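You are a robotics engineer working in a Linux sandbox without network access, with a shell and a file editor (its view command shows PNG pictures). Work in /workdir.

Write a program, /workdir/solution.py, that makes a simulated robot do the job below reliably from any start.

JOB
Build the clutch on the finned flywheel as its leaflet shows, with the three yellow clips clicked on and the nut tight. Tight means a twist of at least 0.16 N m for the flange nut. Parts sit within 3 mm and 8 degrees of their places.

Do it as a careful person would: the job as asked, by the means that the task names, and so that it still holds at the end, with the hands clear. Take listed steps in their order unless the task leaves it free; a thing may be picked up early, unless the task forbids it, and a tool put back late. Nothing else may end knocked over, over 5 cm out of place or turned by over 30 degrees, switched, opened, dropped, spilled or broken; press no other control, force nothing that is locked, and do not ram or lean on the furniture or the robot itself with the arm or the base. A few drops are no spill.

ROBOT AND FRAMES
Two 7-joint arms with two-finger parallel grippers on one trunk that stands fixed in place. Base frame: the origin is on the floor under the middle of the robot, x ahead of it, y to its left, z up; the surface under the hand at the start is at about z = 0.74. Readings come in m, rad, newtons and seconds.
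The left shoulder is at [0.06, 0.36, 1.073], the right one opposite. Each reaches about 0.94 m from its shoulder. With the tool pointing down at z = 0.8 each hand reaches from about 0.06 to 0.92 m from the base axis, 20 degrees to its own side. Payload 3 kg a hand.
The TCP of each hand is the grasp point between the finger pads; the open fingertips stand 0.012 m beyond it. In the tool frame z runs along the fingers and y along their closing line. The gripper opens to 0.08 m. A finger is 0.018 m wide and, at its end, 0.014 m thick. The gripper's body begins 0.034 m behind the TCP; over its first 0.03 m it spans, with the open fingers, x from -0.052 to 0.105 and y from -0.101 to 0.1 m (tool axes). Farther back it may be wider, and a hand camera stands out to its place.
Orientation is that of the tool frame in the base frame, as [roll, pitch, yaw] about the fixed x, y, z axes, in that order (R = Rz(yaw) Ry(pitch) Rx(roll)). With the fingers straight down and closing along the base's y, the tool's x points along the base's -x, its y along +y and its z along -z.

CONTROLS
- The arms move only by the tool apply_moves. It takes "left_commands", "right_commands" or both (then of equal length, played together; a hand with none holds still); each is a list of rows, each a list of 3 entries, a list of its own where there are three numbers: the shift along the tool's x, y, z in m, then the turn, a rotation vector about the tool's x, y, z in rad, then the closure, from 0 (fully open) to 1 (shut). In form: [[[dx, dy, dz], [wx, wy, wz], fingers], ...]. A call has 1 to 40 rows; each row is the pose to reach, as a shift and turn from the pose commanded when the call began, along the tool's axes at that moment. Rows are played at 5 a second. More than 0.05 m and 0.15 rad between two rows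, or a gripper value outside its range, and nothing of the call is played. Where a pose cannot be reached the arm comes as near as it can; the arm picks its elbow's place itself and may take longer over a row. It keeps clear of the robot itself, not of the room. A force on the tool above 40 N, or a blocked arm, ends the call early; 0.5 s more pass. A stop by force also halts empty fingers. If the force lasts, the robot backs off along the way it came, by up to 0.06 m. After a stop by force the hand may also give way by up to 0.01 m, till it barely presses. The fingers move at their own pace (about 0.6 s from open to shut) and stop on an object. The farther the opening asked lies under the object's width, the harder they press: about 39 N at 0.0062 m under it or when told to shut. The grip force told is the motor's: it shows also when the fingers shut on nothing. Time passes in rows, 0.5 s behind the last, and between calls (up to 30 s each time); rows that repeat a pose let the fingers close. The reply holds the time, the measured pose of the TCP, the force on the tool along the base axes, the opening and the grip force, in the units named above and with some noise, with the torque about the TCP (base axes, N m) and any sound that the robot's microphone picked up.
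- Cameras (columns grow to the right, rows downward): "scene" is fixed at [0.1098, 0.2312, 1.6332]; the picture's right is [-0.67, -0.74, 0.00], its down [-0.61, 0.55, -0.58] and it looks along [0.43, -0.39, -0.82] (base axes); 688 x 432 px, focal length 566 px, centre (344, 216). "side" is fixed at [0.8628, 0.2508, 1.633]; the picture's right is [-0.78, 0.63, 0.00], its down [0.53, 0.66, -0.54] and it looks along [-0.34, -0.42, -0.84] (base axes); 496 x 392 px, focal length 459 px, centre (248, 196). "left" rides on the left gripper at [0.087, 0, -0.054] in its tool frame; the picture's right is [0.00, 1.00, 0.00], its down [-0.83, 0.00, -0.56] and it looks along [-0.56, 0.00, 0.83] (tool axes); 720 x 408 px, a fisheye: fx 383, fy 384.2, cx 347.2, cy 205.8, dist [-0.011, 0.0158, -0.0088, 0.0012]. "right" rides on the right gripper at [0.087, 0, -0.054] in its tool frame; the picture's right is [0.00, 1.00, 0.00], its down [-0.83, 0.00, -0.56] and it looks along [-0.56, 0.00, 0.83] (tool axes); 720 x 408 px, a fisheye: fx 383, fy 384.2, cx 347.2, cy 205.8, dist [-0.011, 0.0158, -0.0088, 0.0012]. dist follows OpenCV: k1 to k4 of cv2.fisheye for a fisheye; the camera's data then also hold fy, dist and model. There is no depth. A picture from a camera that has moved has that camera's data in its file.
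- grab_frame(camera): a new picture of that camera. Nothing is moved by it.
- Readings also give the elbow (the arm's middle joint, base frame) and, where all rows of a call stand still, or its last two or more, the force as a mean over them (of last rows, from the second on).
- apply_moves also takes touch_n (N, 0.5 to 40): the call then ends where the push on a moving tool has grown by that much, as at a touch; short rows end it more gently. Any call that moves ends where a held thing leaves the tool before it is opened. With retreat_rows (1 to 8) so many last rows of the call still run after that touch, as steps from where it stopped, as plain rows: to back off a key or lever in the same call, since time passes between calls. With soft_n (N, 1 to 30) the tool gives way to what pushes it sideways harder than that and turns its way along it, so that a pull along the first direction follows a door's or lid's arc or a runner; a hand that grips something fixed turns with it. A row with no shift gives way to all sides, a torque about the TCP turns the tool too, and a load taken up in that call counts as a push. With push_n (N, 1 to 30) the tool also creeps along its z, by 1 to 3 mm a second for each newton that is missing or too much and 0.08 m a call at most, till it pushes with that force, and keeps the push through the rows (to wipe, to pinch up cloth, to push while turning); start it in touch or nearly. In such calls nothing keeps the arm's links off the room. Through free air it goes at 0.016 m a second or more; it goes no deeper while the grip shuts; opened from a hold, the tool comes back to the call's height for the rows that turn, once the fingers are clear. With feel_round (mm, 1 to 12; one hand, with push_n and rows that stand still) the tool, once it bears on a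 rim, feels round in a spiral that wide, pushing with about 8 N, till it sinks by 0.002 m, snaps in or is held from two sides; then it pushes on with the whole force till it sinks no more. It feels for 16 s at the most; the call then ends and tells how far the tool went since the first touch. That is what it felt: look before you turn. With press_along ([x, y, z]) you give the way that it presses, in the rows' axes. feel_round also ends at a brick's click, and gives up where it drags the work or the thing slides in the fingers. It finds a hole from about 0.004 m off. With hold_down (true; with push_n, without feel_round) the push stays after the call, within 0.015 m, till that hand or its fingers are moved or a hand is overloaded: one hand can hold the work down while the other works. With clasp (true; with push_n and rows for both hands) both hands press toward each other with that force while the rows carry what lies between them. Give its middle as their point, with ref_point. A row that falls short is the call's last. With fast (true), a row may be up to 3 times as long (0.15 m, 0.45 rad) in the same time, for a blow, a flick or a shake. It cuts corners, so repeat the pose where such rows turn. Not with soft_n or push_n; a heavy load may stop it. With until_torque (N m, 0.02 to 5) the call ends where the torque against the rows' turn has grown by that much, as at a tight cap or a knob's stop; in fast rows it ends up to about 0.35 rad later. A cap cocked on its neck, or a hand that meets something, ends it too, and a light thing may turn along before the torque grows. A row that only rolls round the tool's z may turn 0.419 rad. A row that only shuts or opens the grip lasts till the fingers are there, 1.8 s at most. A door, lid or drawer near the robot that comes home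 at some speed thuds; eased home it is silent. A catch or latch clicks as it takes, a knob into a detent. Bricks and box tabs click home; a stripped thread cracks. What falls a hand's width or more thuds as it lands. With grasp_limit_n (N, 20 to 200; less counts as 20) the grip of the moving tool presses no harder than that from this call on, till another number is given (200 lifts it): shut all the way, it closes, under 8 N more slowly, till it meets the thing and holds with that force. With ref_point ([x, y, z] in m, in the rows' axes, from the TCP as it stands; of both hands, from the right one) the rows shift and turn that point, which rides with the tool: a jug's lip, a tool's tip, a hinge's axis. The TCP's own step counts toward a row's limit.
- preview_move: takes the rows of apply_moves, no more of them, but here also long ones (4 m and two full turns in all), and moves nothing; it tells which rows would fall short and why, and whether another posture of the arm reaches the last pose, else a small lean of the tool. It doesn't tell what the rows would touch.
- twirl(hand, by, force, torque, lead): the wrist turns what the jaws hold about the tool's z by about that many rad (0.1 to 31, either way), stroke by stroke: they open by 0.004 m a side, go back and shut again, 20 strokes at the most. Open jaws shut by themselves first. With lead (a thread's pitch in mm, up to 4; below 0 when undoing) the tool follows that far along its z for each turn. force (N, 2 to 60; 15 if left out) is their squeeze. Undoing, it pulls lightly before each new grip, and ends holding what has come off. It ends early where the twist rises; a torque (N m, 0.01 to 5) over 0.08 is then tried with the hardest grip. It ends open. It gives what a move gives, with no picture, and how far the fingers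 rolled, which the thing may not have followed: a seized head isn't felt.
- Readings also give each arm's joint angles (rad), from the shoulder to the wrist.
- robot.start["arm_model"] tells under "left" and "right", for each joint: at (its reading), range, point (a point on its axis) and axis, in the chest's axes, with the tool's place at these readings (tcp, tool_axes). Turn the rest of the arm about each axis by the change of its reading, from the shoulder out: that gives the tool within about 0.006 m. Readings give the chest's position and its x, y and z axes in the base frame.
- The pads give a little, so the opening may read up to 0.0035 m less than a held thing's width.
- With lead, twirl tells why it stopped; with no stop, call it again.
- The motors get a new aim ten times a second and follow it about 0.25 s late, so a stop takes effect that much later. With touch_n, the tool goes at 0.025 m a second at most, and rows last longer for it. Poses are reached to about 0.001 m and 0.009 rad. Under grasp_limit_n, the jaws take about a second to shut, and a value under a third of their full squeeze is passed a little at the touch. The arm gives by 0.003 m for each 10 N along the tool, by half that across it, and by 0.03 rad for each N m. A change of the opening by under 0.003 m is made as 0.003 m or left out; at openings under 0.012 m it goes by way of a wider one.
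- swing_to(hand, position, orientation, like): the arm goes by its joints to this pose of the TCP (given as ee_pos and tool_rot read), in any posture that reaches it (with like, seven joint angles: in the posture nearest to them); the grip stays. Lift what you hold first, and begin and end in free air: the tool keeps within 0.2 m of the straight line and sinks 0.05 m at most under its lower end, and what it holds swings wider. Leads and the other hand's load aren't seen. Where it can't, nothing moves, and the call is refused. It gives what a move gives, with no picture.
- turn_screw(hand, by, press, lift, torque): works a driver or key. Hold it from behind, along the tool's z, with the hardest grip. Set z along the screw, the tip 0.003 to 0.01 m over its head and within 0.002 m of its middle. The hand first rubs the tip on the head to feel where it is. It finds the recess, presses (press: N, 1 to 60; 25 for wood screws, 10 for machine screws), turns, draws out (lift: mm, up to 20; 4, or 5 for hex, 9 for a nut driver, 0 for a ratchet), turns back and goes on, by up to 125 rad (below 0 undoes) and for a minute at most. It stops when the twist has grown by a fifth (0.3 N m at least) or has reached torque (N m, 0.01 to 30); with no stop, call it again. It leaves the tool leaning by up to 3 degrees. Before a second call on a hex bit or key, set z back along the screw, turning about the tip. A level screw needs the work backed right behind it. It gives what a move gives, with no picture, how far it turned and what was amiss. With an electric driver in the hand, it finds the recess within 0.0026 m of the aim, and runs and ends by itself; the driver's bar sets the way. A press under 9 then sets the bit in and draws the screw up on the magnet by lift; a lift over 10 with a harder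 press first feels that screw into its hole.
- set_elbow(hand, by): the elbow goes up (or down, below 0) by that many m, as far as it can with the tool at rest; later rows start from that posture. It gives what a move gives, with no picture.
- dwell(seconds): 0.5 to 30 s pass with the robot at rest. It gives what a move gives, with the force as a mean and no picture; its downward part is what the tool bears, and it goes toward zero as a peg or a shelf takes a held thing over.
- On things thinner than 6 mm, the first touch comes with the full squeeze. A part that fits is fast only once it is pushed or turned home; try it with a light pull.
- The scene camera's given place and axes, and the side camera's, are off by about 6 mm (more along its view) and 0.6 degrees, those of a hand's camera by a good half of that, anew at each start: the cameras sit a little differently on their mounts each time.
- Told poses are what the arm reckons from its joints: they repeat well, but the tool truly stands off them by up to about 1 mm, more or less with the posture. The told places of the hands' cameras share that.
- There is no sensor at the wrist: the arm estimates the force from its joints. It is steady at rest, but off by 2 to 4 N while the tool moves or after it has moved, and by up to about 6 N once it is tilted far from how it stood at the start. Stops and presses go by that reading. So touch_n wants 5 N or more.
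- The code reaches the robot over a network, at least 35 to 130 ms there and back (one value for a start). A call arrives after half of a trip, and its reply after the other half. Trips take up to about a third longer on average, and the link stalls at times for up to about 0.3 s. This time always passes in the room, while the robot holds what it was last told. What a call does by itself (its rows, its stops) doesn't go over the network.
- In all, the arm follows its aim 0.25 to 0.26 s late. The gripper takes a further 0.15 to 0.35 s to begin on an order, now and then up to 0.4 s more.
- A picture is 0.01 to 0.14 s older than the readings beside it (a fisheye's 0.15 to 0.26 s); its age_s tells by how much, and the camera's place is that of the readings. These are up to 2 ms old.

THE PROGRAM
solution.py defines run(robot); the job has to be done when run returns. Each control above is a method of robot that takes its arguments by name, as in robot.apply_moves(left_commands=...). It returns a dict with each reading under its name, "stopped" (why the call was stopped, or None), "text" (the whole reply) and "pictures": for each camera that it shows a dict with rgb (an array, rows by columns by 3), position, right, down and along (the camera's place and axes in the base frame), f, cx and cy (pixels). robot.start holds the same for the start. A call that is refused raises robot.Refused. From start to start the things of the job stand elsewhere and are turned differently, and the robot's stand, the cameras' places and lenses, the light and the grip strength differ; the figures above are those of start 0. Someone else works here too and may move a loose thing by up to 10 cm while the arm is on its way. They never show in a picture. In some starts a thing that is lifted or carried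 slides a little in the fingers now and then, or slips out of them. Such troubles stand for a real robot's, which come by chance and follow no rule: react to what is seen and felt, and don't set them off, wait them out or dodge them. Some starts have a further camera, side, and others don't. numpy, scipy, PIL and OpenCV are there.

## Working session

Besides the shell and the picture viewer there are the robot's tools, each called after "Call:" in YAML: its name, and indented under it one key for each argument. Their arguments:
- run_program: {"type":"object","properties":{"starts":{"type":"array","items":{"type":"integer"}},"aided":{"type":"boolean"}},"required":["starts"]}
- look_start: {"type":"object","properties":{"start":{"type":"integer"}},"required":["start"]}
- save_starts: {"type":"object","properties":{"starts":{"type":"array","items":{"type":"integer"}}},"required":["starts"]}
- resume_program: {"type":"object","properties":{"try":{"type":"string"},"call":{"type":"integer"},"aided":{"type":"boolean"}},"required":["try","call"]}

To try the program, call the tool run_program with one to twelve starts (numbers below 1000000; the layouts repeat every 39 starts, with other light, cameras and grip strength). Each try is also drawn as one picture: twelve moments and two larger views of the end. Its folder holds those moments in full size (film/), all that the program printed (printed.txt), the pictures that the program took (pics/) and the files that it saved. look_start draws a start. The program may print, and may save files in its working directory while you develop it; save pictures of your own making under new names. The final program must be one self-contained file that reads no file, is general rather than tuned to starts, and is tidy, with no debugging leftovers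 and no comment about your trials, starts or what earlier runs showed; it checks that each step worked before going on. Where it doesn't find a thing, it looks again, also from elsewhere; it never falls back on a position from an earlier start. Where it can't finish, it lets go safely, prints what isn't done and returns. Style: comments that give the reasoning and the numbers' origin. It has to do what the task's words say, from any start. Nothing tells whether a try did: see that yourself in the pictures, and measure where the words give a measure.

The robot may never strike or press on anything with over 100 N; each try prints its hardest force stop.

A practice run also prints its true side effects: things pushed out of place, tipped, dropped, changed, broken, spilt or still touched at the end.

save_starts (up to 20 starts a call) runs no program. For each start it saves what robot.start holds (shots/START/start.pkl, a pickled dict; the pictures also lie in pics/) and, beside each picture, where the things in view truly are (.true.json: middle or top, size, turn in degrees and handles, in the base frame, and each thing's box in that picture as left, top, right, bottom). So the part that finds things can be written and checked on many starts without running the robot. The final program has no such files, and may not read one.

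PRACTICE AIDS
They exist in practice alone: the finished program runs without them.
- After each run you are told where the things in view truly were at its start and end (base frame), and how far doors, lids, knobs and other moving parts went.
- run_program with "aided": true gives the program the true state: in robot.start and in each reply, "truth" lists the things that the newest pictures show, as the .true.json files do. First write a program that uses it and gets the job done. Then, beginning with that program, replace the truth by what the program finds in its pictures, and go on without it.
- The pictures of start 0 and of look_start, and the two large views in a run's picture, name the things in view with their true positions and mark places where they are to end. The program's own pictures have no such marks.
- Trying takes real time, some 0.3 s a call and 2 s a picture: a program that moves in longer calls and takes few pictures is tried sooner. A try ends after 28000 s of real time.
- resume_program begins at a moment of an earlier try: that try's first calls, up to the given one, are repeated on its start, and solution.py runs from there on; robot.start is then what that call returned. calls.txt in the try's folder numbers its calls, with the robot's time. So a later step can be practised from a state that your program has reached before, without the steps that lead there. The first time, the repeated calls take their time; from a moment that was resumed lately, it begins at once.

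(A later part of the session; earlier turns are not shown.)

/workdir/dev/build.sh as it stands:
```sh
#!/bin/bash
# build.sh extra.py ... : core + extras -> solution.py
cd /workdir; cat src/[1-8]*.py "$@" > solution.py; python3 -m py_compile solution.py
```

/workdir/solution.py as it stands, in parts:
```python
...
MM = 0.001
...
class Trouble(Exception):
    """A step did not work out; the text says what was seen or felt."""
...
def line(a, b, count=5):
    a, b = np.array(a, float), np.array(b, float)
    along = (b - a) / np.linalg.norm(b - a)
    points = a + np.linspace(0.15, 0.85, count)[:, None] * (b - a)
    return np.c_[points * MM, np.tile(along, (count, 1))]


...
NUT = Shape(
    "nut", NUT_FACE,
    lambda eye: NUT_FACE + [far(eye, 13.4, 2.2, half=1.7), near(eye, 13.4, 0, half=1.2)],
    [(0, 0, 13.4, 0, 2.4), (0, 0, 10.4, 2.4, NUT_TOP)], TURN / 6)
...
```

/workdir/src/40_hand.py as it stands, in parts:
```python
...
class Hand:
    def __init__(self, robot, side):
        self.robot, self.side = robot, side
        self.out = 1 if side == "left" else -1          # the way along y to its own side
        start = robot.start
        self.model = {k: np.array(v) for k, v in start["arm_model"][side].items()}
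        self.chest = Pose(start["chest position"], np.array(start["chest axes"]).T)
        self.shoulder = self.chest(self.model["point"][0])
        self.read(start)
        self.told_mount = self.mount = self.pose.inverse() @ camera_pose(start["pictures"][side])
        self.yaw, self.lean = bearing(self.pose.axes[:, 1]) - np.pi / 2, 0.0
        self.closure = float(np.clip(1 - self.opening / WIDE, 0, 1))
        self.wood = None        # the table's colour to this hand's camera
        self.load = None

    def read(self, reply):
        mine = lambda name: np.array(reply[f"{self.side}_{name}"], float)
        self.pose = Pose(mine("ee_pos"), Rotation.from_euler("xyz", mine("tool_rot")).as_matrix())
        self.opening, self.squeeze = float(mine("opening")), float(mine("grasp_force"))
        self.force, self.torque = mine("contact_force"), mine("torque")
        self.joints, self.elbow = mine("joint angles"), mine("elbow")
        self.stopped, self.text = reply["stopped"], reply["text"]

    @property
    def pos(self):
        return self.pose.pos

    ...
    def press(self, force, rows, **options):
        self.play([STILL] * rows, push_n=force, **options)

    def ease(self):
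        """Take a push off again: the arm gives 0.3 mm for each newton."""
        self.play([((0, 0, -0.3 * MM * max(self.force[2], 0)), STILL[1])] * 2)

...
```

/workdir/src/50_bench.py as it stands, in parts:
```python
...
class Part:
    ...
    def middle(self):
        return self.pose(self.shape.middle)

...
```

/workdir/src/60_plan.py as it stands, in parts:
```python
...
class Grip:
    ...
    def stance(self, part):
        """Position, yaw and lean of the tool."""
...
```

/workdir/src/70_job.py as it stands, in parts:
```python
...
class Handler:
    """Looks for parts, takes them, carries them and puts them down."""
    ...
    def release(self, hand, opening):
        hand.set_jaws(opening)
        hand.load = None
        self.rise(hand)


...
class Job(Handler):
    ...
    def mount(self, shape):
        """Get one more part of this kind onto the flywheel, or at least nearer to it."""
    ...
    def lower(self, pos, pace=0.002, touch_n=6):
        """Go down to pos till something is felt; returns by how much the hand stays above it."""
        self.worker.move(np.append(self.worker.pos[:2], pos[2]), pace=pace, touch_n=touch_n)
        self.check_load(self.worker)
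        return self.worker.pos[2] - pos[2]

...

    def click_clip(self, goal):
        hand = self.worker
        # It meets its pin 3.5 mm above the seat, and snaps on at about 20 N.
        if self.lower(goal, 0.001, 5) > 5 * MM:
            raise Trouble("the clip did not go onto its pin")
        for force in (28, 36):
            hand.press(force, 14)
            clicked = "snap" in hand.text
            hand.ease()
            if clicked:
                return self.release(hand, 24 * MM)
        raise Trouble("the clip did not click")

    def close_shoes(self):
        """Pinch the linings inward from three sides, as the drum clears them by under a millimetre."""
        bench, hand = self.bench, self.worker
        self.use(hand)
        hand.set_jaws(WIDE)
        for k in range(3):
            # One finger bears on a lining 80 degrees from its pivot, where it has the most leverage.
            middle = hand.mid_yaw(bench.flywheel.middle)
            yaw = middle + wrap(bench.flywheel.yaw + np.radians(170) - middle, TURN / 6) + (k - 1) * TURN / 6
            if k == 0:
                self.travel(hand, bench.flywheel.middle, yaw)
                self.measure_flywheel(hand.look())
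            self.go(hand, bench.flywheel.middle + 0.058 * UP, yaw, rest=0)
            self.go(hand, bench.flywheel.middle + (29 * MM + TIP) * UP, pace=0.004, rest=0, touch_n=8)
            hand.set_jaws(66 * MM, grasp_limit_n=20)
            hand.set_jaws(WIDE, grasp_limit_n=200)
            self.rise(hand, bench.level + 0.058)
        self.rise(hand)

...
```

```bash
            raise Trouble(f"the {shape.name} is not seen on its seat")
        bench.seated.append((shape, Pose.flat(np.append(found.pos[:2], seat.pos[2]), found.yaw)))
        flywheel.shape = assembly(bench.seated)


def run(robot):
    job = Job(robot)
    try:
        job.build()
        print("The clutch is built.")
    except (Trouble, robot.Refused) as trouble:
        job.let_go()
        missing = [f"{len(seats) - job.bench.count_seated(shape)} x {shape.name}"
                   for shape, seats in SEATS.items() if job.bench.count_seated(shape) < len(seats)]
        print(f"Given up, as {trouble}. Not done: {', '.join(missing)}.")
    for hand in job.hands:
        job.park(hand)
E
python3 - <<'E'
s=open('/workdir/src/10_base.py').read().replace("from scipy import fft, ndimage","from scipy import fft, ndimage, spatial"); open('/workdir/src/10_base.py','w').write(s)
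s=open('/workdir/src/40_hand.py').read()
s=s.replace('''    def wrist(self''','''    def yaw_range(self, pos):
        """The yaws that keep the last joint 0.2 rad off its stops."""
        half = np.ptp(self.model["range"][6]) / 2 - 0.2
        return self.mid_yaw(pos) - half, self.mid_yaw(pos) + half

    def wrist(self''')
s=s.replace('''without end if the last joint is within 0.2 rad of a stop."""
        if abs(yaw - self.mid_yaw(pos)) > np.ptp(self.model["range"][6]) / 2 - 0.2:
''','''without end if the yaw is out of range."""
        low, high = self.yaw_range(pos)
        if not low <= yaw <= high:
''')
open('/workdir/src/40_hand.py','w').write(s)
import numpy as np
e=np.array([[25.35,0],[2.9,36.0]]); d=e[1]-e[0]; d/=np.linalg.norm(d); n=np.array([d[1],-d[0]]); print((e[0]-8.4*d+e[1])/2+3*n,np.arctan2(n[1],n[0]))
import pickle; st=pickle.load(open('/workdir/shots/0/start.pkl','rb')); print({k:st['arm_model'][k]['range'] for k in ('left','right')})
E
grep -n "snap\|heard" runs/008_start0/printed.txt | head -5; grep -n "F 12\|free\|dwell" runs/016_start0/printed.txt runs/015_start0/printed.txt | head -14
```

```text
[18.89301771 16.02363792] 0.5575999402858904
{'left': [[-2.86234, 2.86234], [-1.72788, 1.72788], [-2.86234, 2.86234], [0.10472, 3.03687], [-2.86234, 2.86234], [-0.57596, 3.12414], [-3.64774, 2.07694]], 'right': [[-2.86234, 2.86234], [-1.72788, 1.72788], [-2.86234, 2.86234], [0.10472, 3.03687], [-2.86234, 2.86234], [-0.57596, 3.12414], [-3.64774, 2.07694]]}
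19:push 22 [ 455.9 -140.   786.1] open 12.6 sq 39 [-3.8 -1.7 21. ] [0.   0.05 0.12] ['heard: snap']
34:touch push [ 421.9 -112.5  787.6] open 12.6 sq 39 [ 2.2 -0.2  0.5] [0.11 0.26 0.01] ['heard: snap', "stopped in row 8 (right hand): the force on the tool changed by as much as was asked; the commanded pose now lies on the row's line, as far along as the tool got"]
53:push 28 [ 413.9 -156.   788.3] open 12.6 sq 39 [-7.3 -3.9 27.2] [0.14 0.11 0.09] ['heard: snap']
runs/016_start0/printed.txt:11:dwell [ 431.4 -135.3  818.7] open 18.4 sq 39 [ 0.3 -0.4  7. ] [0.08 0.08 0.26] []
runs/016_start0/printed.txt:13:F 12 [ 432.3 -134.3  817.9] open 18.4 sq 39 [ 1.  -3.6 10.5] [0.11 0.17 0.43] []
runs/016_start0/printed.txt:15:F 12 [ 431.9 -134.4  817.9] open 18.4 sq 39 [-0.1 -2.6 12.5] [-0.16  0.24  0.45] []
runs/016_start0/printed.txt:16:F 12 [ 432.2 -134.4  817.8] open 18.4 sq 39 [-1.7  0.  12.2] [-0.12  0.14  0.43] []
runs/016_start0/printed.txt:17:F 12 [ 432.  -134.5  817.8] open 18.4 sq 39 [ 0.8 -0.8 10.2] [-0.04  0.27  0.42] []
runs/016_start0/printed.txt:19:dwell [ 432.  -134.5  817.8] open 18.4 sq 40 [ 0.6 -0.8 10.5] [-0.02  0.25  0.32] []
runs/016_start0/printed.txt:27:dwell [ 432.2 -134.3  813.9] open 25.2 sq 39 [-0.3  1.6 16.9] [-0.25  0.25  0.49] []
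runs/016_start0/printed.txt:35:dwell [ 432.5 -135.5  813.8] open 25.2 sq 39 [-3.  -3.5 23.8] [-0.02  0.37  0.33] []
runs/016_start0/printed.txt:43:dwell [ 432.8 -134.7  813.7] open 25.2 sq 39 [-0.7 -8.8 31.7] [-0.04  0.35  0.35] []
runs/016_start0/printed.txt:46:free [ 433.3 -135.5  814.1] open 28.4 sq 1 [-0.6 -5.4 29.7] [-0.02  0.53  0.22] []
runs/016_start0/printed.txt:47:free [ 433.1 -135.7  814.1] open 28.8 sq 2 [-2.8 -5.9 31. ] [-0.16  0.43  0.39] []
runs/016_start0/printed.txt:48:free [ 432.9 -135.8  814. ] open 28.8 sq 3 [-2.  -8.4 32.8] [-0.03  0.29  0.22] []
runs/016_start0/printed.txt:49:free [ 432.8 -135.   814.1] open 28.8 sq 3 [-4.  -5.3 34.8] [0.03 0.19 0.27] []
runs/015_start0/printed.txt:25:free [ 430.7 -135.1  820. ] open 28.4 sq 0 [ 0.3 -0.3  0.1] [0.07 0.11 0.11] []
```

```bash
cd /workdir; python3 - <<'E'
s=open('/workdir/src/40_hand.py').read()
s=s.replace('''        self.stopped, self.text = reply["stopped"], reply["text"]
''','''        self.stopped = reply["stopped"]
        self.snaps += any(line.startswith("heard") and "snap" in line for line in reply["text"].splitlines())
''')
s=s.replace('''        self.read(start)
''','''        self.snaps = 0          # how often a snap was heard while this hand worked
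        self.read(start)
''')
open('/workdir/src/40_hand.py','w').write(s)
s=open('/workdir/src/70_job.py').read()
a=s.index("    def click_clip"); b=s.index("    def close_shoes")
s=s[:a]+'''    def click_clip(self, goal):
        hand, snaps = self.worker, self.worker.snaps
        # It meets its pin 3.5 mm above the seat, and snaps on at 25 N or less.
        if self.lower(goal, 0.001, 5) > 5 * MM:
            raise Trouble("the clip did not go onto its pin")
        for force in (28, 36):
            if hand.snaps == snaps:
                hand.press(force, 14)
                hand.ease()
        if hand.snaps == snaps:
            raise Trouble("the clip did not click")
        self.release(hand, 24 * MM)

'''+s[b:]
open('/workdir/src/70_job.py','w').write(s)
E
cat > dev/trace.py <<'E'


# ---- development tracing ----
import json, functools, time, traceback, builtins
np.set_printoptions(suppress=True, linewidth=250)
_LOG = open('log.txt', 'w', buffering=1); _VIEWS = open('views.jsonl', 'w', buffering=1)
_S = dict(depth=0, n=0, pic=0, t=0, truth=[], known={}, job=None)
def log(*a): builtins.print('%4d %5.0f' % (_S['n'], _S['t']), ' ' * _S['depth'], *a, file=_LOG)
def print(*a): builtins.print(*a); log('PRINT', *a)
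def mm(v): return np.round(np.array(v) * 1000, 1)
def ps(p): return '%s y%.1f t%.2f' % (mm(p.pos - [0, 0, 0.74]), np.degrees(p.yaw), p.tilt)
_KNOWN = ('t:', 'left_', 'right_', 'chest', 'left joints', 'right joints', 'stops so far', 'truth')
class _Robot:
    def __init__(s, r): s.r = r; s.start = r.start; s.Refused = r.Refused
    def __getattr__(s, k):
        def call(**kw):
            rep = getattr(s.r, k)(**kw); _S['n'] += 1; _S['t'] = rep.get('t', _S['t'])
            if k == 'grab_frame':
                _S['pic'] += 1; _S['truth'] = rep.get('truth', [])
                for t in _S['truth']:
                    old = _S['known'].setdefault(t['name'], [])
                    if not any(np.linalg.norm(np.array(o) - t['centre']) < 0.004 for o in old):
                        old.append(t['centre'])
                        if _S['pic'] > 12 and t['centre'][2] < 0.775 + 0.03 * ('flywheel' in t['name']): log('   truth new', t['name'], t['centre'], t['yaw'], t['tilt'])
            else:
                side = 'left' if 'left_commands' in kw else 'right'
                opts = {a: b for a, b in kw.items() if 'commands' not in a}
                extra = [l[:150] for l in rep['text'].split('\n') if not l.startswith(_KNOWN)]
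                log('.', side[0], mm(np.array(rep[side + '_ee_pos']) - [0, 0, 0.74]), 'o%.1f' % (1000 * rep[side + '_opening']), 'F', rep[side + '_contact_force'], 'Tz', rep[side + '_torque'][2], opts or '', extra or '')
            return rep
        return call
def _wrap(cls, name, before=None, after=None):
    f = getattr(cls, name)
    @functools.wraps(f)
    def g(*a, **k):
        if before: log(name, before(*a, **k))
        _S['depth'] += 1
        try: r = f(*a, **k)
        finally: _S['depth'] -= 1
        if after: log(name + ' ->', after(r, *a, **k))
        return r
    setattr(cls, name, g)
_match = match
def match(views, shape, pose, behind=None):
    _S['m'] = m = _match(views, shape, pose, behind); return m
def _tr(shape, p):
    c = [t for t in _S['truth'] if shape.name in t['name']]
    if not c: return ''
    mid = p(shape.middle + [0, 0, shape.height / 2]); t = min(c, key=lambda t: np.linalg.norm(t['centre'] - mid))
    return 'TRUTH-est %s tilt %s' % (mm(t['centre'] - mid).round(0), t['tilt'])
def _look(r, h):
    j = _S['job']; b = j.bench; P = lambda p: (p.pos.tolist(), p.axes.tolist())
    _VIEWS.write(json.dumps(dict(pic=_S['pic'], call=_S['n'], side=h.side, opening=h.opening, pose=P(h.pose), mount=P(h.mount), told=P(h.told_mount), wood=h.wood and (h.wood.real, h.wood.imag), level=b.level,
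        fw=b.flywheel and P(b.flywheel.pose), seated=[(s.name, P(p)) for s, p in b.seated], loose=[(p.shape.name, P(p.pose)) for p in b.loose], rack=b.rack and P(b.rack.pose), load=h.load and (h.load.part.shape.name, P(h.load.held)), truth=_S['truth'])) + '\n')
    return 'pic %d yaw %.2f lean %.2f elbow %s' % (_S['pic'], h.yaw, h.lean, h.elbow.round(2))
_g = lambda g, part: '%s %s %s yaw %.2f lean %.2f feel %d' % (part.shape.name, ps(part.pose), g.hand.side, g.stance(part)[1], g.lean, g.hold.feel)
_wrap(Hand, 'look', None, _look)
_wrap(Handler, 'survey', lambda j: '', lambda r, j: 'fw %s; ' % ps(j.bench.flywheel.pose) + '; '.join('%s %s' % (p.shape.name, mm(p.middle[:2]).round()) for p in j.bench.loose))
_wrap(Handler, 'look_at_rack', lambda j: '', lambda r, j: ps(j.bench.rack.pose))
_wrap(Handler, 'locate', None, lambda r, j, v, p: '%s %s m%.2f %s' % (p.shape.name, ps(p.pose), _S['m'], _tr(p.shape, p.pose)))
_wrap(Handler, 'examine', lambda j, p, g: _g(g, p))
_wrap(Handler, 'take', lambda j, p, g: _g(g, p))
_wrap(Handler, 'put_down', lambda j, h, *a: h.load.part.shape.name)
_ml = Handler.measure_load
def _measure_load(j, h, v):
    import copy; w = copy.copy(v); w.clear = v.clear.copy(); l = h.load; sh = l.part.shape; old = l.held
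    try: _ml(j, h, v)
    finally: log('load', sh.name, mm(l.held(sh.middle)), 'shift', mm(l.held(sh.middle) - old(sh.middle)), 'tilt %.2f m%.2f' % ((v.tool @ l.held).tilt, _match([w], sh, v.tool @ l.held)), _tr(sh, v.tool @ l.held))
Handler.measure_load = _measure_load
_wrap(Job, 'prepare', lambda j: '', lambda r, j: '%s fw %s m%.2f mount %s' % (j.worker.side, ps(j.bench.flywheel.pose), _S['m'], mm(j.worker.mount.pos - j.worker.told_mount.pos)))
_wrap(Job, 'fetch', lambda j, p, *a: p.shape.name)
_wrap(Job, 'mount', lambda j, s: '======== ' + s.name)
_wrap(Job, 'measure_flywheel', None, lambda r, j, *a: '%s m%.2f' % (ps(j.bench.flywheel.pose), _S['m']))
_wrap(Job, 'line_up', lambda j, s: '', lambda r, j, s: 'goal %s off %s' % (mm(r - [0, 0, 0.74]), mm(j.worker.pos - r)))
_wrap(Job, 'lower', None, lambda r, *a, **k: mm(r))
_wrap(Job, 'measure_nut', None, lambda r, *a: '%s m%.2f %s' % (ps(r), _S['m'], _tr(NUT, r)))
_wrap(Job, 'tighten', lambda j, i: i, lambda r, *a: r)
_wrap(Job, 'close_shoes', lambda j: '')
_wrap(Job, 'inspect', lambda *a: '', lambda r, j, p, s: '%s %s y%.1f m%.2f' % (p.shape.name, mm(j.bench.seated[-1][1].pos), np.degrees(j.bench.seated[-1][1].yaw), _S['m']))
_init = Job.__init__
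def _jinit(j, robot): _init(j, robot); _S['job'] = j
Job.__init__ = _jinit
_run = run
def run(robot):
    try: _run(_Robot(robot))
    except Exception: log(traceback.format_exc()); builtins.print(traceback.format_exc()[-600:])
E
dev/build.sh dev/trace.py; wc solution.py
```

```text
 1574  9507 76007 solution.py
```

Call:
run_program:
  starts: [40,46]
  aided: true

```text
start 40: the program ran to its end; ended at 215 s after 151 calls; force stops 0; side effects: none; picture: runs/019_start40/film.png
truly, at the start (base frame, m): finned flywheel middle [0.654, -0.105, 0.776], turned -93.0 degrees; copper shim middle [0.595, 0.086, 0.756], turned -90.0 degrees; clutch shoe middle [0.747, 0.217, 0.746], turned 99.0 degrees; copper shim middle [0.595, 0.055, 0.747], turned -96.0 degrees; clutch shoe middle [0.511, 0.212, 0.746], turned -80.0 degrees; copper shim middle [0.595, -0.006, 0.756], turned -90.0 degrees; clutch shoe middle [0.659, 0.135, 0.746], turned 180.0 degrees; bronze bush middle [0.722, 0.05, 0.756], turned 17.0 degrees; clutch drum middle [0.472, -0.265, 0.76], turned -170.0 degrees; pivot clip middle [0.767, -0.072, 0.744], turned -21.0 degrees; pivot clip middle [0.598, -0.218, 0.744], turned -59.0 degrees; pivot clip middle [0.527, -0.176, 0.744], turned -166.0 degrees; flange nut middle [0.774, -0.212, 0.747], turned 44.0 degrees; valve cap middle [0.595, 0.281, 0.751], turned -90.0 degrees; valve cap middle [0.595, 0.353, 0.751], turned -90.0 degrees; inlet strainer middle [0.68, 0.32, 0.766], turned -90.0 degrees
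truly, at the end (base frame, m): finned flywheel middle [0.589, -0.081, 0.776], turned -92.0 degrees; copper shim middle [0.595, 0.086, 0.756], turned -90.0 degrees; clutch shoe middle [0.747, 0.217, 0.746], turned 99.0 degrees; copper shim middle [0.595, 0.055, 0.747], turned -96.0 degrees; clutch shoe middle [0.511, 0.212, 0.746], turned -80.0 degrees; copper shim middle [0.595, -0.006, 0.756], turned -90.0 degrees; clutch shoe middle [0.659, 0.135, 0.746], turned 180.0 degrees; bronze bush middle [0.722, 0.05, 0.756], turned 17.0 degrees; clutch drum middle [0.472, -0.265, 0.76], turned -170.0 degrees; pivot clip middle [0.767, -0.072, 0.744], turned -21.0 degrees; pivot clip middle [0.598, -0.218, 0.744], turned -59.0 degrees; pivot clip middle [0.527, -0.176, 0.744], turned -166.0 degrees; flange nut middle [0.774, -0.212, 0.747], turned 44.0 degrees; valve cap middle [0.595, 0.353, 0.751], turned -90.0 degrees; valve cap middle [0.595, 0.425, 0.751], turned -90.0 degrees; valve cap middle [0.595, 0.281, 0.751], turned -90.0 degrees
arm was blocked (forearm on something outside); the commanded pose is now the measured one).
Setback 6: the right hand was stopped short (stopped in row 2 (right hand): the arm was blocked (forearm on something outside); the commanded pose is now the measured one).
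Setback 7: the right hand was stopped short (stopped in row 2 (right hand): the arm was blocked (forearm on something outside); the commanded pose is now the measured one).
Setback 8: the right hand was stopped short (stopped in row 2 (right hand): the arm was blocked (forearm on something outside); the commanded pose is now the measured one).
Setback 9: the right hand was stopped short (stopped in row 3 (right hand): the arm was blocked (forearm on something outside); the commanded pose is now the measured one).
Setback 10: the right hand was stopped short (stopped in row 3 (right hand): the arm was blocked (forearm on something outside); the commanded pose is now the measured one).
Setback 11: the right hand was stopped short (stopped in row 3 (right hand): the arm was blocked (forearm on something outside); the commanded pose is now the measured one).
Setback 12: the right hand was stopped short (stopped in row 2 (right hand): the arm was blocked (forearm on something outside); the commanded pose is now the measured one).
Setback 13: the right hand was stopped short (stopped in row 3 (right hand): the arm was blocked (forearm on something outside); the commanded pose is now the measured one).
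Setback 14: the right hand was stopped short (stopped in row 2 (right hand): the arm was blocked (forearm on something outside); the commanded pose is now the measured one).
Given up, as the right hand was stopped short (stopped in row 2 (right hand): the arm was blocked (forearm on something outside); the commanded pose is now the measured one). Not done: 3 x shim, 3 x shoe, 3 x clip, 1 x bush, 1 x drum, 1 x nut.
^^^^^^^^^^^^^^^^^^^^^^^^^^^^^^^^^^^^^^^^^^^^^^^^^^^^^^^^^^^^^^
  File "solution.py", line 1043, in travel
    self.go(hand, *stance, pace=0.025 if hand.load else 0.035, rest=2 * (stance is end))
    ~~~~~~~^^^^^^^^^^^^^^^^^^^^^^^^^^^^^^^^^^^^^^^^^^^^^^^^^^^^^^^^^^^^^^^^^^^^^^^^^^^^^
  File "solution.py", line 1006, in go
    raise Trouble(f"the {hand.side} hand was stopped short ({hand.stopped or 'out of reach'})")
<run_path>.Trouble: the right hand was stopped short (stopped in row 3 (right hand): the arm was blocked (forearm on something outside); the commanded pose is now the measured one)

start 46: the program ran to its end; ended at 648 s after 485 calls; force stops 0; side effects: none; picture: runs/019_start46/film.png
truly, at the start (base frame, m): finned flywheel middle [0.633, -0.13, 0.776], turned 68.0 degrees; copper shim middle [0.595, 0.086, 0.756], turned -90.0 degrees; clutch shoe middle [0.744, -0.19, 0.746], turned 17.0 degrees; copper shim middle [0.595, 0.04, 0.756], turned -90.0 degrees; clutch shoe middle [0.718, 0.03, 0.746], turned 56.0 degrees; copper shim middle [0.601, 0.009, 0.747], turned -87.0 degrees; clutch shoe middle [0.613, 0.123, 0.746], turned -139.0 degrees; bronze bush middle [0.533, -0.113, 0.756], turned 19.0 degrees; clutch drum middle [0.691, -0.358, 0.76], turned -113.0 degrees; pivot clip middle [0.629, -0.237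, 0.744], turned 54.0 degrees; pivot clip middle [0.454, -0.258, 0.744], turned 152.0 degrees; pivot clip middle [0.55, -0.277, 0.744], turned -138.0 degrees; flange nut middle [0.48, -0.002, 0.747], turned -44.0 degrees; valve cap middle [0.595, 0.281, 0.751], turned -90.0 degrees; valve cap middle [0.595, 0.353, 0.751], turned -90.0 degrees; inlet strainer middle [0.68, 0.32, 0.766], turned -90.0 degrees
truly, at the end (base frame, m): finned flywheel middle [0.634, -0.13, 0.776], turned 68.0 degrees; copper shim middle [0.567, -0.174, 0.741], turned -48.0 degrees; clutch shoe middle [0.744, -0.19, 0.746], turned 17.0 degrees; copper shim middle [0.61, -0.121, 0.761], turned -111.0 degrees; clutch shoe middle [0.718, 0.03, 0.746], turned 56.0 degrees; copper shim middle [0.654, -0.115, 0.761], turned 43.0 degrees; clutch shoe middle [0.613, 0.123, 0.746], turned -139.0 degrees; bronze bush middle [0.533, -0.113, 0.756], turned 19.0 degrees; clutch drum middle [0.691, -0.358, 0.76], turned -113.0 degrees; pivot clip middle [0.629, -0.237, 0.744], turned 54.0 degrees; pivot clip middle [0.454, -0.258, 0.744], turned 152.0 degrees; pivot clip middle [0.55, -0.277, 0.744], turned -138.0 degrees; flange nut middle [0.48, -0.002, 0.747], turned -44.0 degrees; valve cap middle [0.595, 0.353, 0.751], turned -90.0 degrees; valve cap middle [0.595, 0.425, 0.751], turned -90.0 degrees; valve cap middle [0.595, 0.281, 0.751], turned -90.0 degrees
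Setback 1: the right hand was stopped short (stopped in row 4 (right hand): the arm was blocked; the commanded pose is now the measured one).
While putting down: the right hand was stopped short (stopped in row 2 (right hand): the arm was blocked (forearm on something outside); the commanded pose is now the measured one).
Setback 2: the shim has left the fingers.
Setback 3: the shim did not go onto its pin.
Setback 4: the right hand was stopped short (stopped in row 5 (right hand): the arm was blocked; the commanded pose is now the measured one).
Setback 5: the right hand was stopped short (stopped in row 5 (right hand): the force on the tool changed by as much as was asked; the commanded pose now lies on the row's line, as far along as the tool got).
Setback 6: the shim has left the fingers.
Setback 7: the right hand was stopped short (stopped in row 2 (right hand): the arm was blocked; the commanded pose is now the measured one).
Setback 8: the right hand was stopped short (stopped in row 3 (right hand): the arm was blocked; the commanded pose is now the measured one).
Setback 9: the right hand was stopped short (stopped in row 2 (right hand): the arm was blocked (forearm on something outside); the commanded pose is now the measured one).
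Setback 10: the right hand was stopped short (stopped in row 2 (right hand): the arm was blocked; the commanded pose is now the measured one).
Setback 11: the right hand was stopped short (stopped in row 2 (right hand): the arm was blocked (forearm on something outside); the commanded pose is now the measured one).
Setback 12: the right hand was stopped short (stopped in row 5 (right hand): the arm was blocked; the commanded pose is now the measured one).
Setback 13: the right hand was stopped short (stopped in row 5 (right hand): the arm was blocked; the commanded pose is now the measured one).
Setback 14: the right hand was stopped short (stopped in row 5 (right hand): the arm was blocked (forearm on something outside); the commanded pose is now the measured one).
Given up, as the right hand was stopped short (stopped in row 5 (right hand): the arm was blocked (forearm on something outside); the commanded pose is now the measured one). Not done: 1 x shim, 3 x shoe, 3 x clip, 1 x bush, 1 x drum, 1 x nut.
```

```bash
cd /workdir; wc -l src/*.py; cut -c1-230 runs/019_start40/log.txt | sed -n 28,110p
```

```text
   77 src/10_base.py
  199 src/20_shapes.py
  274 src/30_vision.py
  134 src/40_hand.py
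  128 src/50_bench.py
  150 src/60_plan.py
  526 src/70_job.py
 1488 total
  26    29    look -> pic 11 yaw 0.00 lean 0.00 elbow [ 0.14 -0.31  1.39]
  27    31    . r [369.9 -89.8 249.6] o79.9 F [0.7, -0.1, -0.9] Tz -0.08  
  28    31    look -> pic 12 yaw 0.00 lean 0.00 elbow [ 0.04 -0.35  1.4 ]
  28    31   survey -> fw [ 653.2 -105.9    0. ] y116.0 t0.00; drum [ 470. -264.]; bush [722.  50.]; shoe [746. 217.]; shoe [513. 209.]; shoe [658. 134.]; nut [ 774. -212.]; clip [ 526. -176.]; clip [ 598. -218.]; clip [766. -73.]
  28    31   look_at_rack 
  29    41    . r [ 330.2 -380.6  308.6] o79.9 F [-0.9, 1.2, -1.0] Tz -0.01  
  30    45    . l [611.9  81.9 109.5] o79.9 F [-2.9, -1.2, 2.5] Tz 0.06  
  31    45    look -> pic 13 yaw -0.52 lean 0.00 elbow [0.27 0.28 1.31]
  32    46    . l [578.   22.3 110.2] o79.9 F [-2.6, -1.9, 2.7] Tz 0.1  
  33    46    look -> pic 14 yaw -0.52 lean 0.00 elbow [0.26 0.26 1.31]
  33    46    locate -> shim [595.6  86.3  13.6] y3.7 t0.03 m0.96 TRUTH-est [-0. -0.  2.] tilt 0
  33    46    locate -> shim [595.6  -6.1  13.3] y-0.0 t0.00 m0.91 TRUTH-est [-1.  0.  2.] tilt 0
  33    46    locate -> shim [595.9  55.4   4.4] y-0.0 t0.06 m0.91 TRUTH-est [-1. -0.  2.] tilt 0
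  33    46   look_at_rack -> [594.7  40.8  -0.6] y89.8 t0.00
  34    51   . l [329.3 379.1 310. ] o79.9 F [-4.3, -1.3, 0.9] Tz 0.04  
  35    52   . r [ 330.1 -380.3  308.8] o79.9 F [-0.5, 0.4, -0.7] Tz -0.09  
  36    56   . r [665.9 -97.9 140.2] o79.9 F [-1.2, -1.3, -0.2] Tz -0.01  
  37    56   look -> pic 15 yaw 0.49 lean 0.00 elbow [ 0.28 -0.26  1.29]
  37    56   locate -> flywheel [ 653.4 -105.7    0.2] y116.9 t0.00 m0.83 TRUTH-est [ 1.  1. -0.] tilt 0
  38    59   . r [ 663.6 -117.6  100.1] o79.9 F [-0.8, 0.8, 0.2] Tz 0.14  
  39    59       truth new finned flywheel [0.589, -0.081, 0.776] -92.0 0
  39    59   look -> pic 16 yaw -0.91 lean 0.00 elbow [ 0.27 -0.23  1.28]
  40    65   . r [648.5 -91.8 101. ] o79.9 F [0.9, -0.3, 0.0] Tz -0.04  
  41    65   look -> pic 17 yaw 1.89 lean 0.00 elbow [ 0.3  -0.29  1.28]
  42    69   . r [ 638.1 -107.4   99.7] o79.9 F [0.6, 0.3, -1.3] Tz -0.02  
  43    69   look -> pic 18 yaw 3.29 lean 0.00 elbow [ 0.31 -0.34  1.28]
  43    69  PRINT Setback 1: the pictures of the flywheel do not agree.
  44    70  . l [329.5 379.  310.1] o79.9 F [-3.0, -0.3, 1.2] Tz 0.14  
  45    71  . l [329.5 379.  310.1] o79.9 F [-2.9, -0.2, 1.2] Tz 0.14  
  46    73  . r [ 638.1 -107.5   99.8] o79.9 F [0.5, 0.1, -1.4] Tz -0.02  
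  47    74  . r [ 638.1 -107.5   99.8] o79.9 F [0.7, 0.1, -1.6] Tz -0.01  
  47    74  prepare 
  47    74   survey 
  48    77    . r [ 483.  -243.4  205.3] o79.9 F [-0.2, -0.1, -1.5] Tz -0.24  
  49    82    . r [ 330.4 -379.7  308.9] o79.9 F [0.0, -0.3, -0.5] Tz -0.07  
  50    83    . l [329.8 379.2 310. ] o79.9 F [-3.3, 0.3, 1.1] Tz 0.1  
  51    85    . l [368.7 169.4 250.7] o79.9 F [-4.2, -1.3, 1.1] Tz 0.15  
  52    85    look -> pic 19 yaw 0.00 lean 0.00 elbow [-0.02  0.36  1.39]
  53    87    . l [510.4 170.8 249.7] o79.9 F [-2.6, 0.4, 1.9] Tz 0.12  
  54    87    look -> pic 20 yaw 0.00 lean 0.00 elbow [0.12 0.33 1.39]
  55    89    . l [640.3 169.7 250. ] o79.9 F [-3.5, 0.2, 1.2] Tz 0.05  
  56    89    look -> pic 21 yaw 0.00 lean 0.00 elbow [0.22 0.32 1.36]
  57    90    . l [769.5 170.4 250.4] o79.9 F [-4.2, -0.2, 3.7] Tz 0.17  
  58    90    look -> pic 22 yaw 0.00 lean 0.00 elbow [0.32 0.31 1.27]
  59    94    . l [331.  381.3 308.3] o79.9 F [-2.6, -1.0, 0.9] Tz 0.16  
  60    96    . r [ 330.4 -380.1  308.9] o79.9 F [-1.0, -0.3, 0.6] Tz 0.02  
  61    97    . r [ 370.2 -349.5  250.5] o79.9 F [-1.2, -0.4, -0.6] Tz -0.14  
  62    97    look -> pic 23 yaw 0.00 lean 0.00 elbow [-0.07 -0.27  1.36]
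  63    99    . r [ 509.8 -350.1  249.5] o79.9 F [-0.2, -0.8, -1.7] Tz 0.07  
  64    99    look -> pic 24 yaw 0.00 lean 0.00 elbow [ 0.09 -0.32  1.4 ]
  65   101    . r [ 640.  -349.2  250. ] o79.9 F [-0.7, 0.3, -1.2] Tz 0.03  
  66   101    look -> pic 25 yaw 0.00 lean 0.00 elbow [ 0.2  -0.39  1.37]
  67   103    . r [ 769.7 -349.8  249.9] o79.9 F [0.1, -1.0, -1.5] Tz -0.18  
  68   103    look -> pic 26 yaw 0.00 lean 0.00 elbow [ 0.3  -0.41  1.29]
  69   106    . r [769.8 -90.3 250. ] o79.9 F [0.0, -0.6, -0.1] Tz -0.09  
  70   106    look -> pic 27 yaw 0.00 lean 0.00 elbow [ 0.34 -0.3   1.23]
  71   107    . r [639.8 -90.5 249.4] o79.9 F [-0.1, -0.5, -1.7] Tz -0.08  
  72   107    look -> pic 28 yaw 0.00 lean 0.00 elbow [ 0.26 -0.34  1.33]
  73   109    . r [509.6 -90.7 250.7] o79.9 F [1.7, -0.3, -0.6] Tz -0.1  
  74   109    look -> pic 29 yaw 0.00 lean 0.00 elbow [ 0.14 -0.32  1.39]
  75   111    . r [370.1 -89.8 250.1] o79.9 F [0.1, -0.6, -1.4] Tz -0.07  
  76   111    look -> pic 30 yaw 0.00 lean 0.00 elbow [-0.01 -0.3   1.39]
  76   111   survey -> fw [588.8 -80.5   0. ] y118.0 t0.00; drum [ 471. -264.]; bush [722.  50.]; shoe [746. 217.]; shoe [512. 210.]; shoe [658. 134.]; nut [ 775. -212.]; clip [ 597. -217.]; clip [ 526. -176.]; clip [766. -72.]; s
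  77   119   . l [330.  380.3 310.9] o79.9 F [-2.9, -0.2, 1.5] Tz 0.14  
  78   120   . r [370.4 -89.7 250. ] o79.9 F [0.0, -0.5, -1.4] Tz -0.07  
  79   122   . r [601.2 -71.5 139.2] o79.9 F [-0.6, -0.2, -0.4] Tz -0.03  
  80   122   look -> pic 31 yaw 0.57 lean 0.00 elbow [ 0.28 -0.33  1.31]
  80   122   locate -> flywheel [589.3 -80.7   0.2] y118.2 t0.00 m0.79 TRUTH-est [-0. -0. -0.] tilt 0
  81   126   . r [599.3 -91.7 100.6] o79.9 F [-0.5, 0.4, 0.7] Tz -0.06  
  82   126   look -> pic 32 yaw -0.83 lean 0.00 elbow [ 0.28 -0.3   1.31]
  83   132   . r [584.1 -66.4 100.2] o79.9 F [1.1, 1.0, -1.5] Tz -0.02  
  84   132   look -> pic 33 yaw 1.97 lean 0.00 elbow [ 0.32 -0.37  1.27]
  85   136   . r [573.7 -84.3  99.9] o79.9 F [0.4, -1.4, 0.4] Tz -0.12  
  86   136   look -> pic 34 yaw 3.37 lean 0.00 elbow [ 0.32 -0.42  1.25]
  86   136  prepare -> right fw [589.5 -80.5   0.1] y118.4 t0.00 m0.82 mount [-2.2 -1.   3.9]
  86   136  mount ======== shim
  86   136   fetch shim
  86   136  PRINT Setback 2: no hand can get at the shim.
  87   137  . l [330.  380.3 310.9] o79.9 F [-2.9, -1.3, 2.8] Tz 0.12  
  88   138  . l [330.  380.3 310.9] o79.9 F [-3.2, -0.4, 2.6] Tz 0.08  
  89   139  . r [573.8 -84.4 100. ] o79.9 F [0.2, -1.2, 0.3] Tz -0.12  
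  90   141  . r [573.8 -84.4 100. ] o79.9 F [0.4, -1.0, 0.2] Tz -0.12  
  90   141  prepare 
```

```bash
cd /workdir; cut -c1-200 runs/019_start40/log.txt | sed -n '111,150p' | grep -v "l \[\|elbow \[.* 0\.3. "; echo; cut -c1-220 runs/019_start46/log.txt | sed -n '36,150p'
```

```text
  90   141   survey 
  91   144    . r [ 467.3 -213.   192.7] o79.9 F [0.7, 0.5, -2.0] Tz -0.03  ['the right forearm leant on something, up to 34 N', 'stopped in row 15 (right hand): the arm was blocked (forearm on someth
  91   144  PRINT Setback 3: the right hand was stopped short (stopped in row 15 (right hand): the arm was blocked (forearm on something outside); the commanded pose is now the measured one).
  94   148  . r [ 467.3 -212.9  192.8] o79.9 F [0.9, 0.5, -1.8] Tz -0.04  ['the right forearm leant on something, up to 6 N']
  95   149  . r [ 467.3 -212.9  192.8] o79.9 F [0.7, 0.6, -2.0] Tz -0.04  ['the right forearm leant on something, up to 6 N']
  95   149  prepare 
  95   149   survey 
  96   150    . r [ 465.6 -212.1  193.5] o79.9 F [0.8, -1.4, -0.1] Tz -0.06  ['the right forearm leant on something, up to 28 N', 'stopped in row 2 (right hand): the arm was blocked; the commanded pos
  96   150  PRINT Setback 4: the right hand was stopped short (stopped in row 2 (right hand): the arm was blocked; the commanded pose is now the measured one).
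  99   153  . r [ 465.6 -212.2  193.4] o79.9 F [0.8, -1.2, -0.2] Tz -0.06  ['the right forearm leant on something, up to 12 N']
 100   154  . r [ 465.6 -212.2  193.4] o79.9 F [0.9, -1.3, -0.3] Tz -0.06  ['the right forearm leant on something, up to 12 N']
 100   154  prepare 
 100   154   survey 
 101   155    . r [ 464.5 -212.1  193.4] o79.9 F [1.4, 0.9, -1.3] Tz -0.1  ['the right forearm leant on something, up to 31 N', 'stopped in row 2 (right hand): the arm was blocked (forearm on somethin
 101   155  PRINT Setback 5: the right hand was stopped short (stopped in row 2 (right hand): the arm was blocked (forearm on something outside); the commanded pose is now the measured one).
 104   158  . r [ 464.5 -212.2  193.3] o79.9 F [1.2, 1.1, -1.1] Tz -0.1  ['the right forearm leant on something, up to 11 N']
 105   159  . r [ 464.5 -212.2  193.3] o79.9 F [1.3, 1.1, -1.0] Tz -0.11  ['the right forearm leant on something, up to 11 N']
 105   159  prepare 
 105   159   survey 
 106   160    . r [ 463.7 -211.9  193.7] o79.9 F [0.6, 0.8, -0.7] Tz -0.06  ['the right forearm leant on something, up to 34 N', 'hardest press of base, trunk or arm so far: 34 N', 'stopped in row 2 (
 106   160  PRINT Setback 6: the right hand was stopped short (stopped in row 2 (right hand): the arm was blocked (forearm on something outside); the commanded pose is now the measured one).
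 109   164  . r [ 463.8 -211.9  193.7] o79.9 F [0.6, 0.8, -0.8] Tz -0.06  ['the right forearm leant on something, up to 12 N', 'hardest press of base, trunk or arm so far: 34 N']
 110   165  . r [ 463.8 -211.9  193.7] o79.9 F [0.4, 0.8, -0.7] Tz -0.06  ['the right forearm leant on something, up to 12 N', 'hardest press of base, trunk or arm so far: 34 N']
 110   165  prepare 
 110   165   survey 
 111   166    . r [ 461.8 -210.9  193.3] o79.9 F [1.8, 1.5, -0.5] Tz -0.14  ['the right forearm leant on something, up to 34 N', 'hardest press of base, trunk or arm so far: 34 N', 'stopped in row 2 (
 111   166  PRINT Setback 7: the right hand was stopped short (stopped in row 2 (right hand): the arm was blocked (forearm on something outside); the commanded pose is now the measured one).
 114   169  . r [ 461.8 -211.   193.2] o79.9 F [1.8, 1.3, -0.6] Tz -0.15  ['the right forearm leant on something, up to 12 N', 'hardest press of base, trunk or arm so far: 34 N']
 115   170  . r [ 461.8 -211.   193.2] o79.9 F [1.7, 1.3, -0.7] Tz -0.16  ['the right forearm leant on something, up to 12 N', 'hardest press of base, trunk or arm so far: 34 N']
 115   170  prepare 

  32    43    look -> pic 14 yaw 0.64 lean 0.00 elbow [ 0.29 -0.24  1.27]
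  32    43    locate -> shim [595.5  85.   13.9] y-0.0 t0.07 m0.91 TRUTH-est [-0.  1.  1.] tilt 0
  32    43    locate -> shim [601.5   8.5   5.1] y0.6 t0.14 m0.87 TRUTH-est [-1.  0.  1.] tilt 0
  32    43    locate -> shim [595.3  39.2  13.8] y-0.1 t0.08 m0.92 TRUTH-est [-0.  1.  1.] tilt 0
  32    43   look_at_rack -> [594.8  39.2  -0.7] y89.8 t0.00
  33    45   . r [616.9  11.1 110.9] o80.0 F [-1.3, -0.3, -0.5] Tz 0.11  
  34    47   . r [ 645.9 -125.2  140.1] o80.0 F [-1.2, -2.0, 0.1] Tz 0.08  
  35    47   look -> pic 15 yaw 0.47 lean 0.00 elbow [ 0.27 -0.3   1.31]
  35    47   locate -> flywheel [ 633.2 -131.5    0.1] y38.3 t0.00 m0.77 TRUTH-est [-0.  2. -0.] tilt 0
  36    51   . r [ 642.4 -142.8   99.8] o80.0 F [0.2, -1.3, 0.7] Tz 0.0  
  37    51   look -> pic 16 yaw -0.94 lean 0.00 elbow [ 0.27 -0.27  1.3 ]
  38    57   . r [ 628.9 -117.2  100.4] o80.0 F [-0.5, -1.0, 0.3] Tz -0.04  
  39    57   look -> pic 17 yaw 1.86 lean 0.00 elbow [ 0.3  -0.33  1.3 ]
  40    61   . r [ 618.2 -133.6  100.2] o80.0 F [0.0, -2.6, -0.4] Tz -0.03  
  41    61   look -> pic 18 yaw 3.26 lean 0.00 elbow [ 0.3  -0.37  1.29]
  41    61  prepare -> right fw [ 633.5 -130.8   -0.4] y38.0 t0.00 m0.80 mount [ 0.7  4.  -2.5]
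  41    61  mount ======== shim
  41    61   examine shim [601.5   8.5   5.1] y0.6 t0.14 right yaw 1.57 lean 0.00 feel 1
  42    63    . r [ 618.3 -133.6  100.2] o22.4 F [-0.1, -2.7, -0.4] Tz -0.04  
  43    67    . r [601.2   9.   96.1] o22.4 F [-0.9, -1.0, -0.2] Tz -0.1  
  44    67    look -> pic 19 yaw 1.57 lean 0.00 elbow [ 0.3  -0.26  1.27]
  45    68    . r [601.3   8.   46.4] o22.4 F [-1.1, -0.8, 0.9] Tz -0.03  
  46    68    look -> pic 20 yaw 1.57 lean 0.00 elbow [ 0.32 -0.25  1.25]
  46    68    locate -> shim [601.5   9.8   3.1] y0.0 t0.02 m0.69 TRUTH-est [-0. -1.  3.] tilt 0
  46    68   take shim [601.5   9.8   3.1] y0.0 t0.02 right yaw 1.57 lean 0.00 feel 1
  47    70    . r [602.   10.2  45.4] o22.4 F [-0.8, -1.3, -0.2] Tz -0.19  
  48    70    look -> pic 21 yaw 1.57 lean 0.00 elbow [ 0.32 -0.26  1.24]
  49    71    . r [600.6   9.8  37.7] o22.4 F [-0.4, -1.5, -1.3] Tz 0.03  
  50    72    . r [601.9   9.7  37.1] o22.4 F [0.6, -1.5, -0.3] Tz -0.02  
  51    73    . r [601.7   9.7  36.9] o22.4 F [0.6, -1.7, -0.5] Tz -0.02  
  52    74    . r [600.6   9.7  18.2] o22.4 F [0.1, -1.2, -1.2] Tz 0.09 {'touch_n': 8} 
  53    76    . r [601.1   9.4  18. ] o22.4 F [0.3, -2.4, -1.7] Tz 0.22 {'touch_n': 5} ["stopped in row 7 (right hand): the force on the tool changed by as much as was asked; the commanded pose now lies on the row's line
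  54    78    . r [601.1   9.5  18. ] o15.7 F [-0.8, -0.6, -0.4] Tz 0.1  
  55    80    . r [601.1   9.7  32.5] o15.7 F [0.1, -1.5, 0.0] Tz -0.15  
  56    80        truth new copper shim [0.601, 0.009, 0.762] -87.0 0
  56    80    look -> pic 22 yaw 1.57 lean -0.00 elbow [ 0.32 -0.25  1.24]
  56    80    load shim [-0.9 -0.  14.6] shift [-0.5 -0.  -0.2] tilt 0.02 m1.00 TRUTH-est [-0. -2.  3.] tilt 0
  56    80   line_up 
  57    81    . r [600.7   9.4  98.9] o15.7 F [0.5, -0.4, -0.1] Tz 0.0  
  58    86    . r [ 643.2 -123.5   98.4] o15.7 F [-1.3, -0.6, 0.2] Tz -0.11  
  59    86    look -> pic 23 yaw 3.80 lean 0.00 elbow [ 0.32 -0.38  1.27]
  59    86    load shim [-0.7 -0.1 14.6] shift [ 0.1 -0.1  0. ] tilt 0.02 m0.97 TRUTH-est [1. 2. 2.] tilt 1
  59    86    measure_flywheel -> [ 633.4 -130.4   -0.7] y37.6 t0.00 m0.79
  60    87    . r [ 653.4 -114.9   98.6] o15.7 F [-1.0, -2.7, 0.1] Tz 0.06  
  61    88    . r [ 654.7 -114.3   63.9] o15.7 F [1.1, -1.4, -0.1] Tz 0.12  
  62    90    . r [ 654.2 -114.6   56.9] o15.7 F [0.2, -0.6, 0.8] Tz 0.09 {'touch_n': 8} 
  63    90    look -> pic 24 yaw 3.80 lean 0.00 elbow [ 0.34 -0.37  1.24]
  63    90    load shim [-0.7 -0.  14.6] shift [ 0.   0.1 -0. ] tilt 0.03 m0.90 TRUTH-est [1. 2. 3.] tilt 0
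  63    90    measure_flywheel -> [ 632.8 -131.1   -0.5] y37.8 t0.00 m0.68
  64    91    . r [ 653.6 -114.7   56.9] o15.7 F [-0.7, -0.1, -1.2] Tz 0.04  
  65    92    . r [ 653.3 -114.9   56.7] o15.7 F [0.8, -0.8, 0.4] Tz 0.08  
  66    92    look -> pic 25 yaw 3.80 lean 0.00 elbow [ 0.34 -0.38  1.24]
  66    92    load shim [-0.7 -0.  14.5] shift [ 0.  0. -0.] tilt 0.02 m0.93 TRUTH-est [1. 1. 3.] tilt 1
  66    92    measure_flywheel -> [ 633.  -130.8   -0.5] y37.9 t0.00 m0.66
  66    92   line_up -> goal [ 653.5 -114.8   34.1] off [-0.2 -0.1 22.6]
  67    94    . r [ 653.3 -115.4   44.5] o15.7 F [0.8, -2.3, 0.3] Tz -0.08 {'touch_n': 6} 
  67    94   lower -> -0.1
  68    96   . r [ 653.3 -115.4   44.5] o23.7 F [0.5, -2.2, 0.4] Tz -0.07  
  69    97   . r [ 653.1 -115.8   95.6] o23.7 F [0.7, -1.5, -0.7] Tz -0.11  
  69    97   inspect 
  70    98    . r [ 621.6 -139.8  109.5] o23.7 F [-0.9, -2.2, -0.1] Tz -0.16  
  71    98        truth new copper shim [0.654, -0.115, 0.761] 43.0 0
  71    98    look -> pic 26 yaw 3.80 lean 0.00 elbow [ 0.3  -0.39  1.29]
  71    98    measure_flywheel -> [ 633.6 -130.5   -0.5] y37.9 t0.00 m0.84
  71    98   inspect -> shim [25.4 -0.1 20. ] y0.0 m0.97
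  71    98  mount ======== shim
  71    98   examine shim [595.3  39.2  13.8] y-0.1 t0.08 right yaw -0.00 lean 0.00 feel 0
  72    99    . r [ 621.6 -139.7  109.5] o26.6 F [-0.7, -2.4, -0.4] Tz -0.18  
  73   104    . r [608.6 -50.2 103.5] o26.6 F [-0.4, -3.1, 0.6] Tz -0.09  
  74   108    . r [594.6  38.9  96.2] o26.6 F [-0.7, -2.1, -0.2] Tz 0.11  
  75   108    look -> pic 27 yaw -0.00 lean 0.00 elbow [ 0.28 -0.22  1.27]
  76   110    . r [595.6  39.2  53.1] o26.6 F [-1.5, -1.6, -0.5] Tz 0.11  
  77   110    look -> pic 28 yaw -0.00 lean 0.00 elbow [ 0.29 -0.2   1.25]
  77   110    locate -> shim [596.1  39.2  12.6] y-0.1 t0.03 m0.94 TRUTH-est [-1.  1.  3.] tilt 0
  77   110   take shim [596.1  39.2  12.6] y-0.1 t0.03 right yaw -0.00 lean 0.00 feel 0
  78   111    . r [595.6  39.3  53.3] o26.6 F [-1.5, -1.7, -0.3] Tz 0.11  
  79   111    look -> pic 29 yaw -0.00 lean 0.00 elbow [ 0.29 -0.21  1.25]
  80   112    . r [596.6  39.1  44. ] o26.6 F [0.5, -1.1, -0.8] Tz 0.0  
  81   113    . r [596.8  39.2  45.1] o26.6 F [0.0, -1.5, -0.3] Tz -0.07  
  82   114    . r [595.7  39.4  43.9] o26.6 F [1.2, -1.8, -0.1] Tz -0.06  
  83   116    . r [596.1  39.4  23.2] o26.6 F [0.4, -2.3, 0.8] Tz 0.1 {'touch_n': 8} 
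  84   117    . r [596.2  39.3  23.3] o15.7 F [1.7, -1.2, 0.6] Tz 0.04  
  85   119    . r [596.7  39.4  37.6] o15.7 F [0.6, -0.3, 0.3] Tz -0.2  
  86   119        truth new copper shim [0.595, 0.04, 0.77] -89.0 0
  86   119    look -> pic 30 yaw -0.00 lean 0.00 elbow [ 0.29 -0.2   1.24]
  86   119    load shim [-0.2 -0.  10.7] shift [-0.3 -0.  -0. ] tilt 0.02 m0.96 TRUTH-est [-2.  1.  2.] tilt 0
  86   119   line_up 
  87   120    . r [596.3  40.   96.6] o15.7 F [-0.5, -1.7, -1.5] Tz -0.12  
  88   122    . r [ 624.3 -127.1   96.8] o15.7 F [0.7, -0.9, -0.2] Tz -0.01  
  89   122    look -> pic 31 yaw -0.39 lean 0.00 elbow [ 0.27 -0.27  1.3 ]
  89   122    load shim [-0.2  0.  10.6] shift [-0.   0.1 -0. ] tilt 0.02 m1.00 TRUTH-est [-2.  1.  2.] tilt 0
  89   122    measure_flywheel -> [ 633.4 -130.6   -0.7] y38.4 t0.00 m0.76
  90   123    . r [ 609.8 -121.5   96.3] o15.7 F [-0.7, -1.6, -1.9] Tz 0.15  
  91   124    . r [ 609.8 -120.5   61. ] o15.7 F [-1.3, -0.2, 0.8] Tz 0.02  
  92   126    . r [ 609.1 -121.6   52.5] o15.7 F [0.8, -0.7, -0.6] Tz 0.09 {'touch_n': 8} 
  93   127    . r [ 609.4 -120.6   52.6] o15.7 F [0.1, -2.3, -0.2] Tz 0.02  
  94   128    . r [ 609.6 -121.1   52.4] o15.7 F [0.7, -2.7, 1.0] Tz -0.04  
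  95   128    look -> pic 32 yaw -0.39 lean 0.00 elbow [ 0.28 -0.26  1.29]
  95   128    load shim [-0.2 -0.1 10.6] shift [-0.  -0.1 -0. ] tilt 0.01 m0.82 TRUTH-est [-1.  1.  2.] tilt 0
  95   128    measure_flywheel -> [ 634.2 -131.1   -0.5] y38.1 t0.00 m0.65
  96   129    . r [ 610.5 -121.3   52.5] o15.7 F [-0.2, -0.6, -0.9] Tz 0.05  
  97   129    look -> pic 33 yaw -0.39 lean 0.00 elbow [ 0.29 -0.26  1.29]
  97   129    load shim [-0.3 -0.  10.7] shift [-0.  0.  0.] tilt 0.01 m0.89 TRUTH-est [-1.  1.  2.] tilt 0
  97   129    measure_flywheel -> [ 634.1 -131.1   -0.4] y38.3 t0.00 m0.66
  97   129   line_up -> goal [ 610.3 -121.6   30.2] off [ 0.2  0.3 22.3]
  98   131    . r [ 610.6 -121.7   44.3] o15.7 F [-0.6, -0.9, 0.1] Tz 0.07 {'touch_n': 6} 
  98   131   lower -> -0.3
  99   133   . r [ 610.6 -121.7   44.4] o23.7 F [-0.6, -1.0, 0.1] Tz 0.06  
 100   134   . r [ 610.5 -122.    96.4] o23.7 F [1.0, -1.2, -2.2] Tz -0.03  
 100   134   inspect 
 101   135    . r [ 648.2 -137.   109.4] o23.7 F [-0.7, 0.0, -1.4] Tz 0.0  
 102   135        truth new copper shim [0.61, -0.121, 0.761] -112.0 0
 102   135    look -> pic 34 yaw -0.39 lean 0.00 elbow [ 0.28 -0.27  1.3 ]
 102   135    measure_flywheel -> [ 633.4 -130.7   -0.4] y38.2 t0.00 m0.86
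 102   135   inspect -> shim [-12.7  22.   20. ] y0.0 m0.97
```

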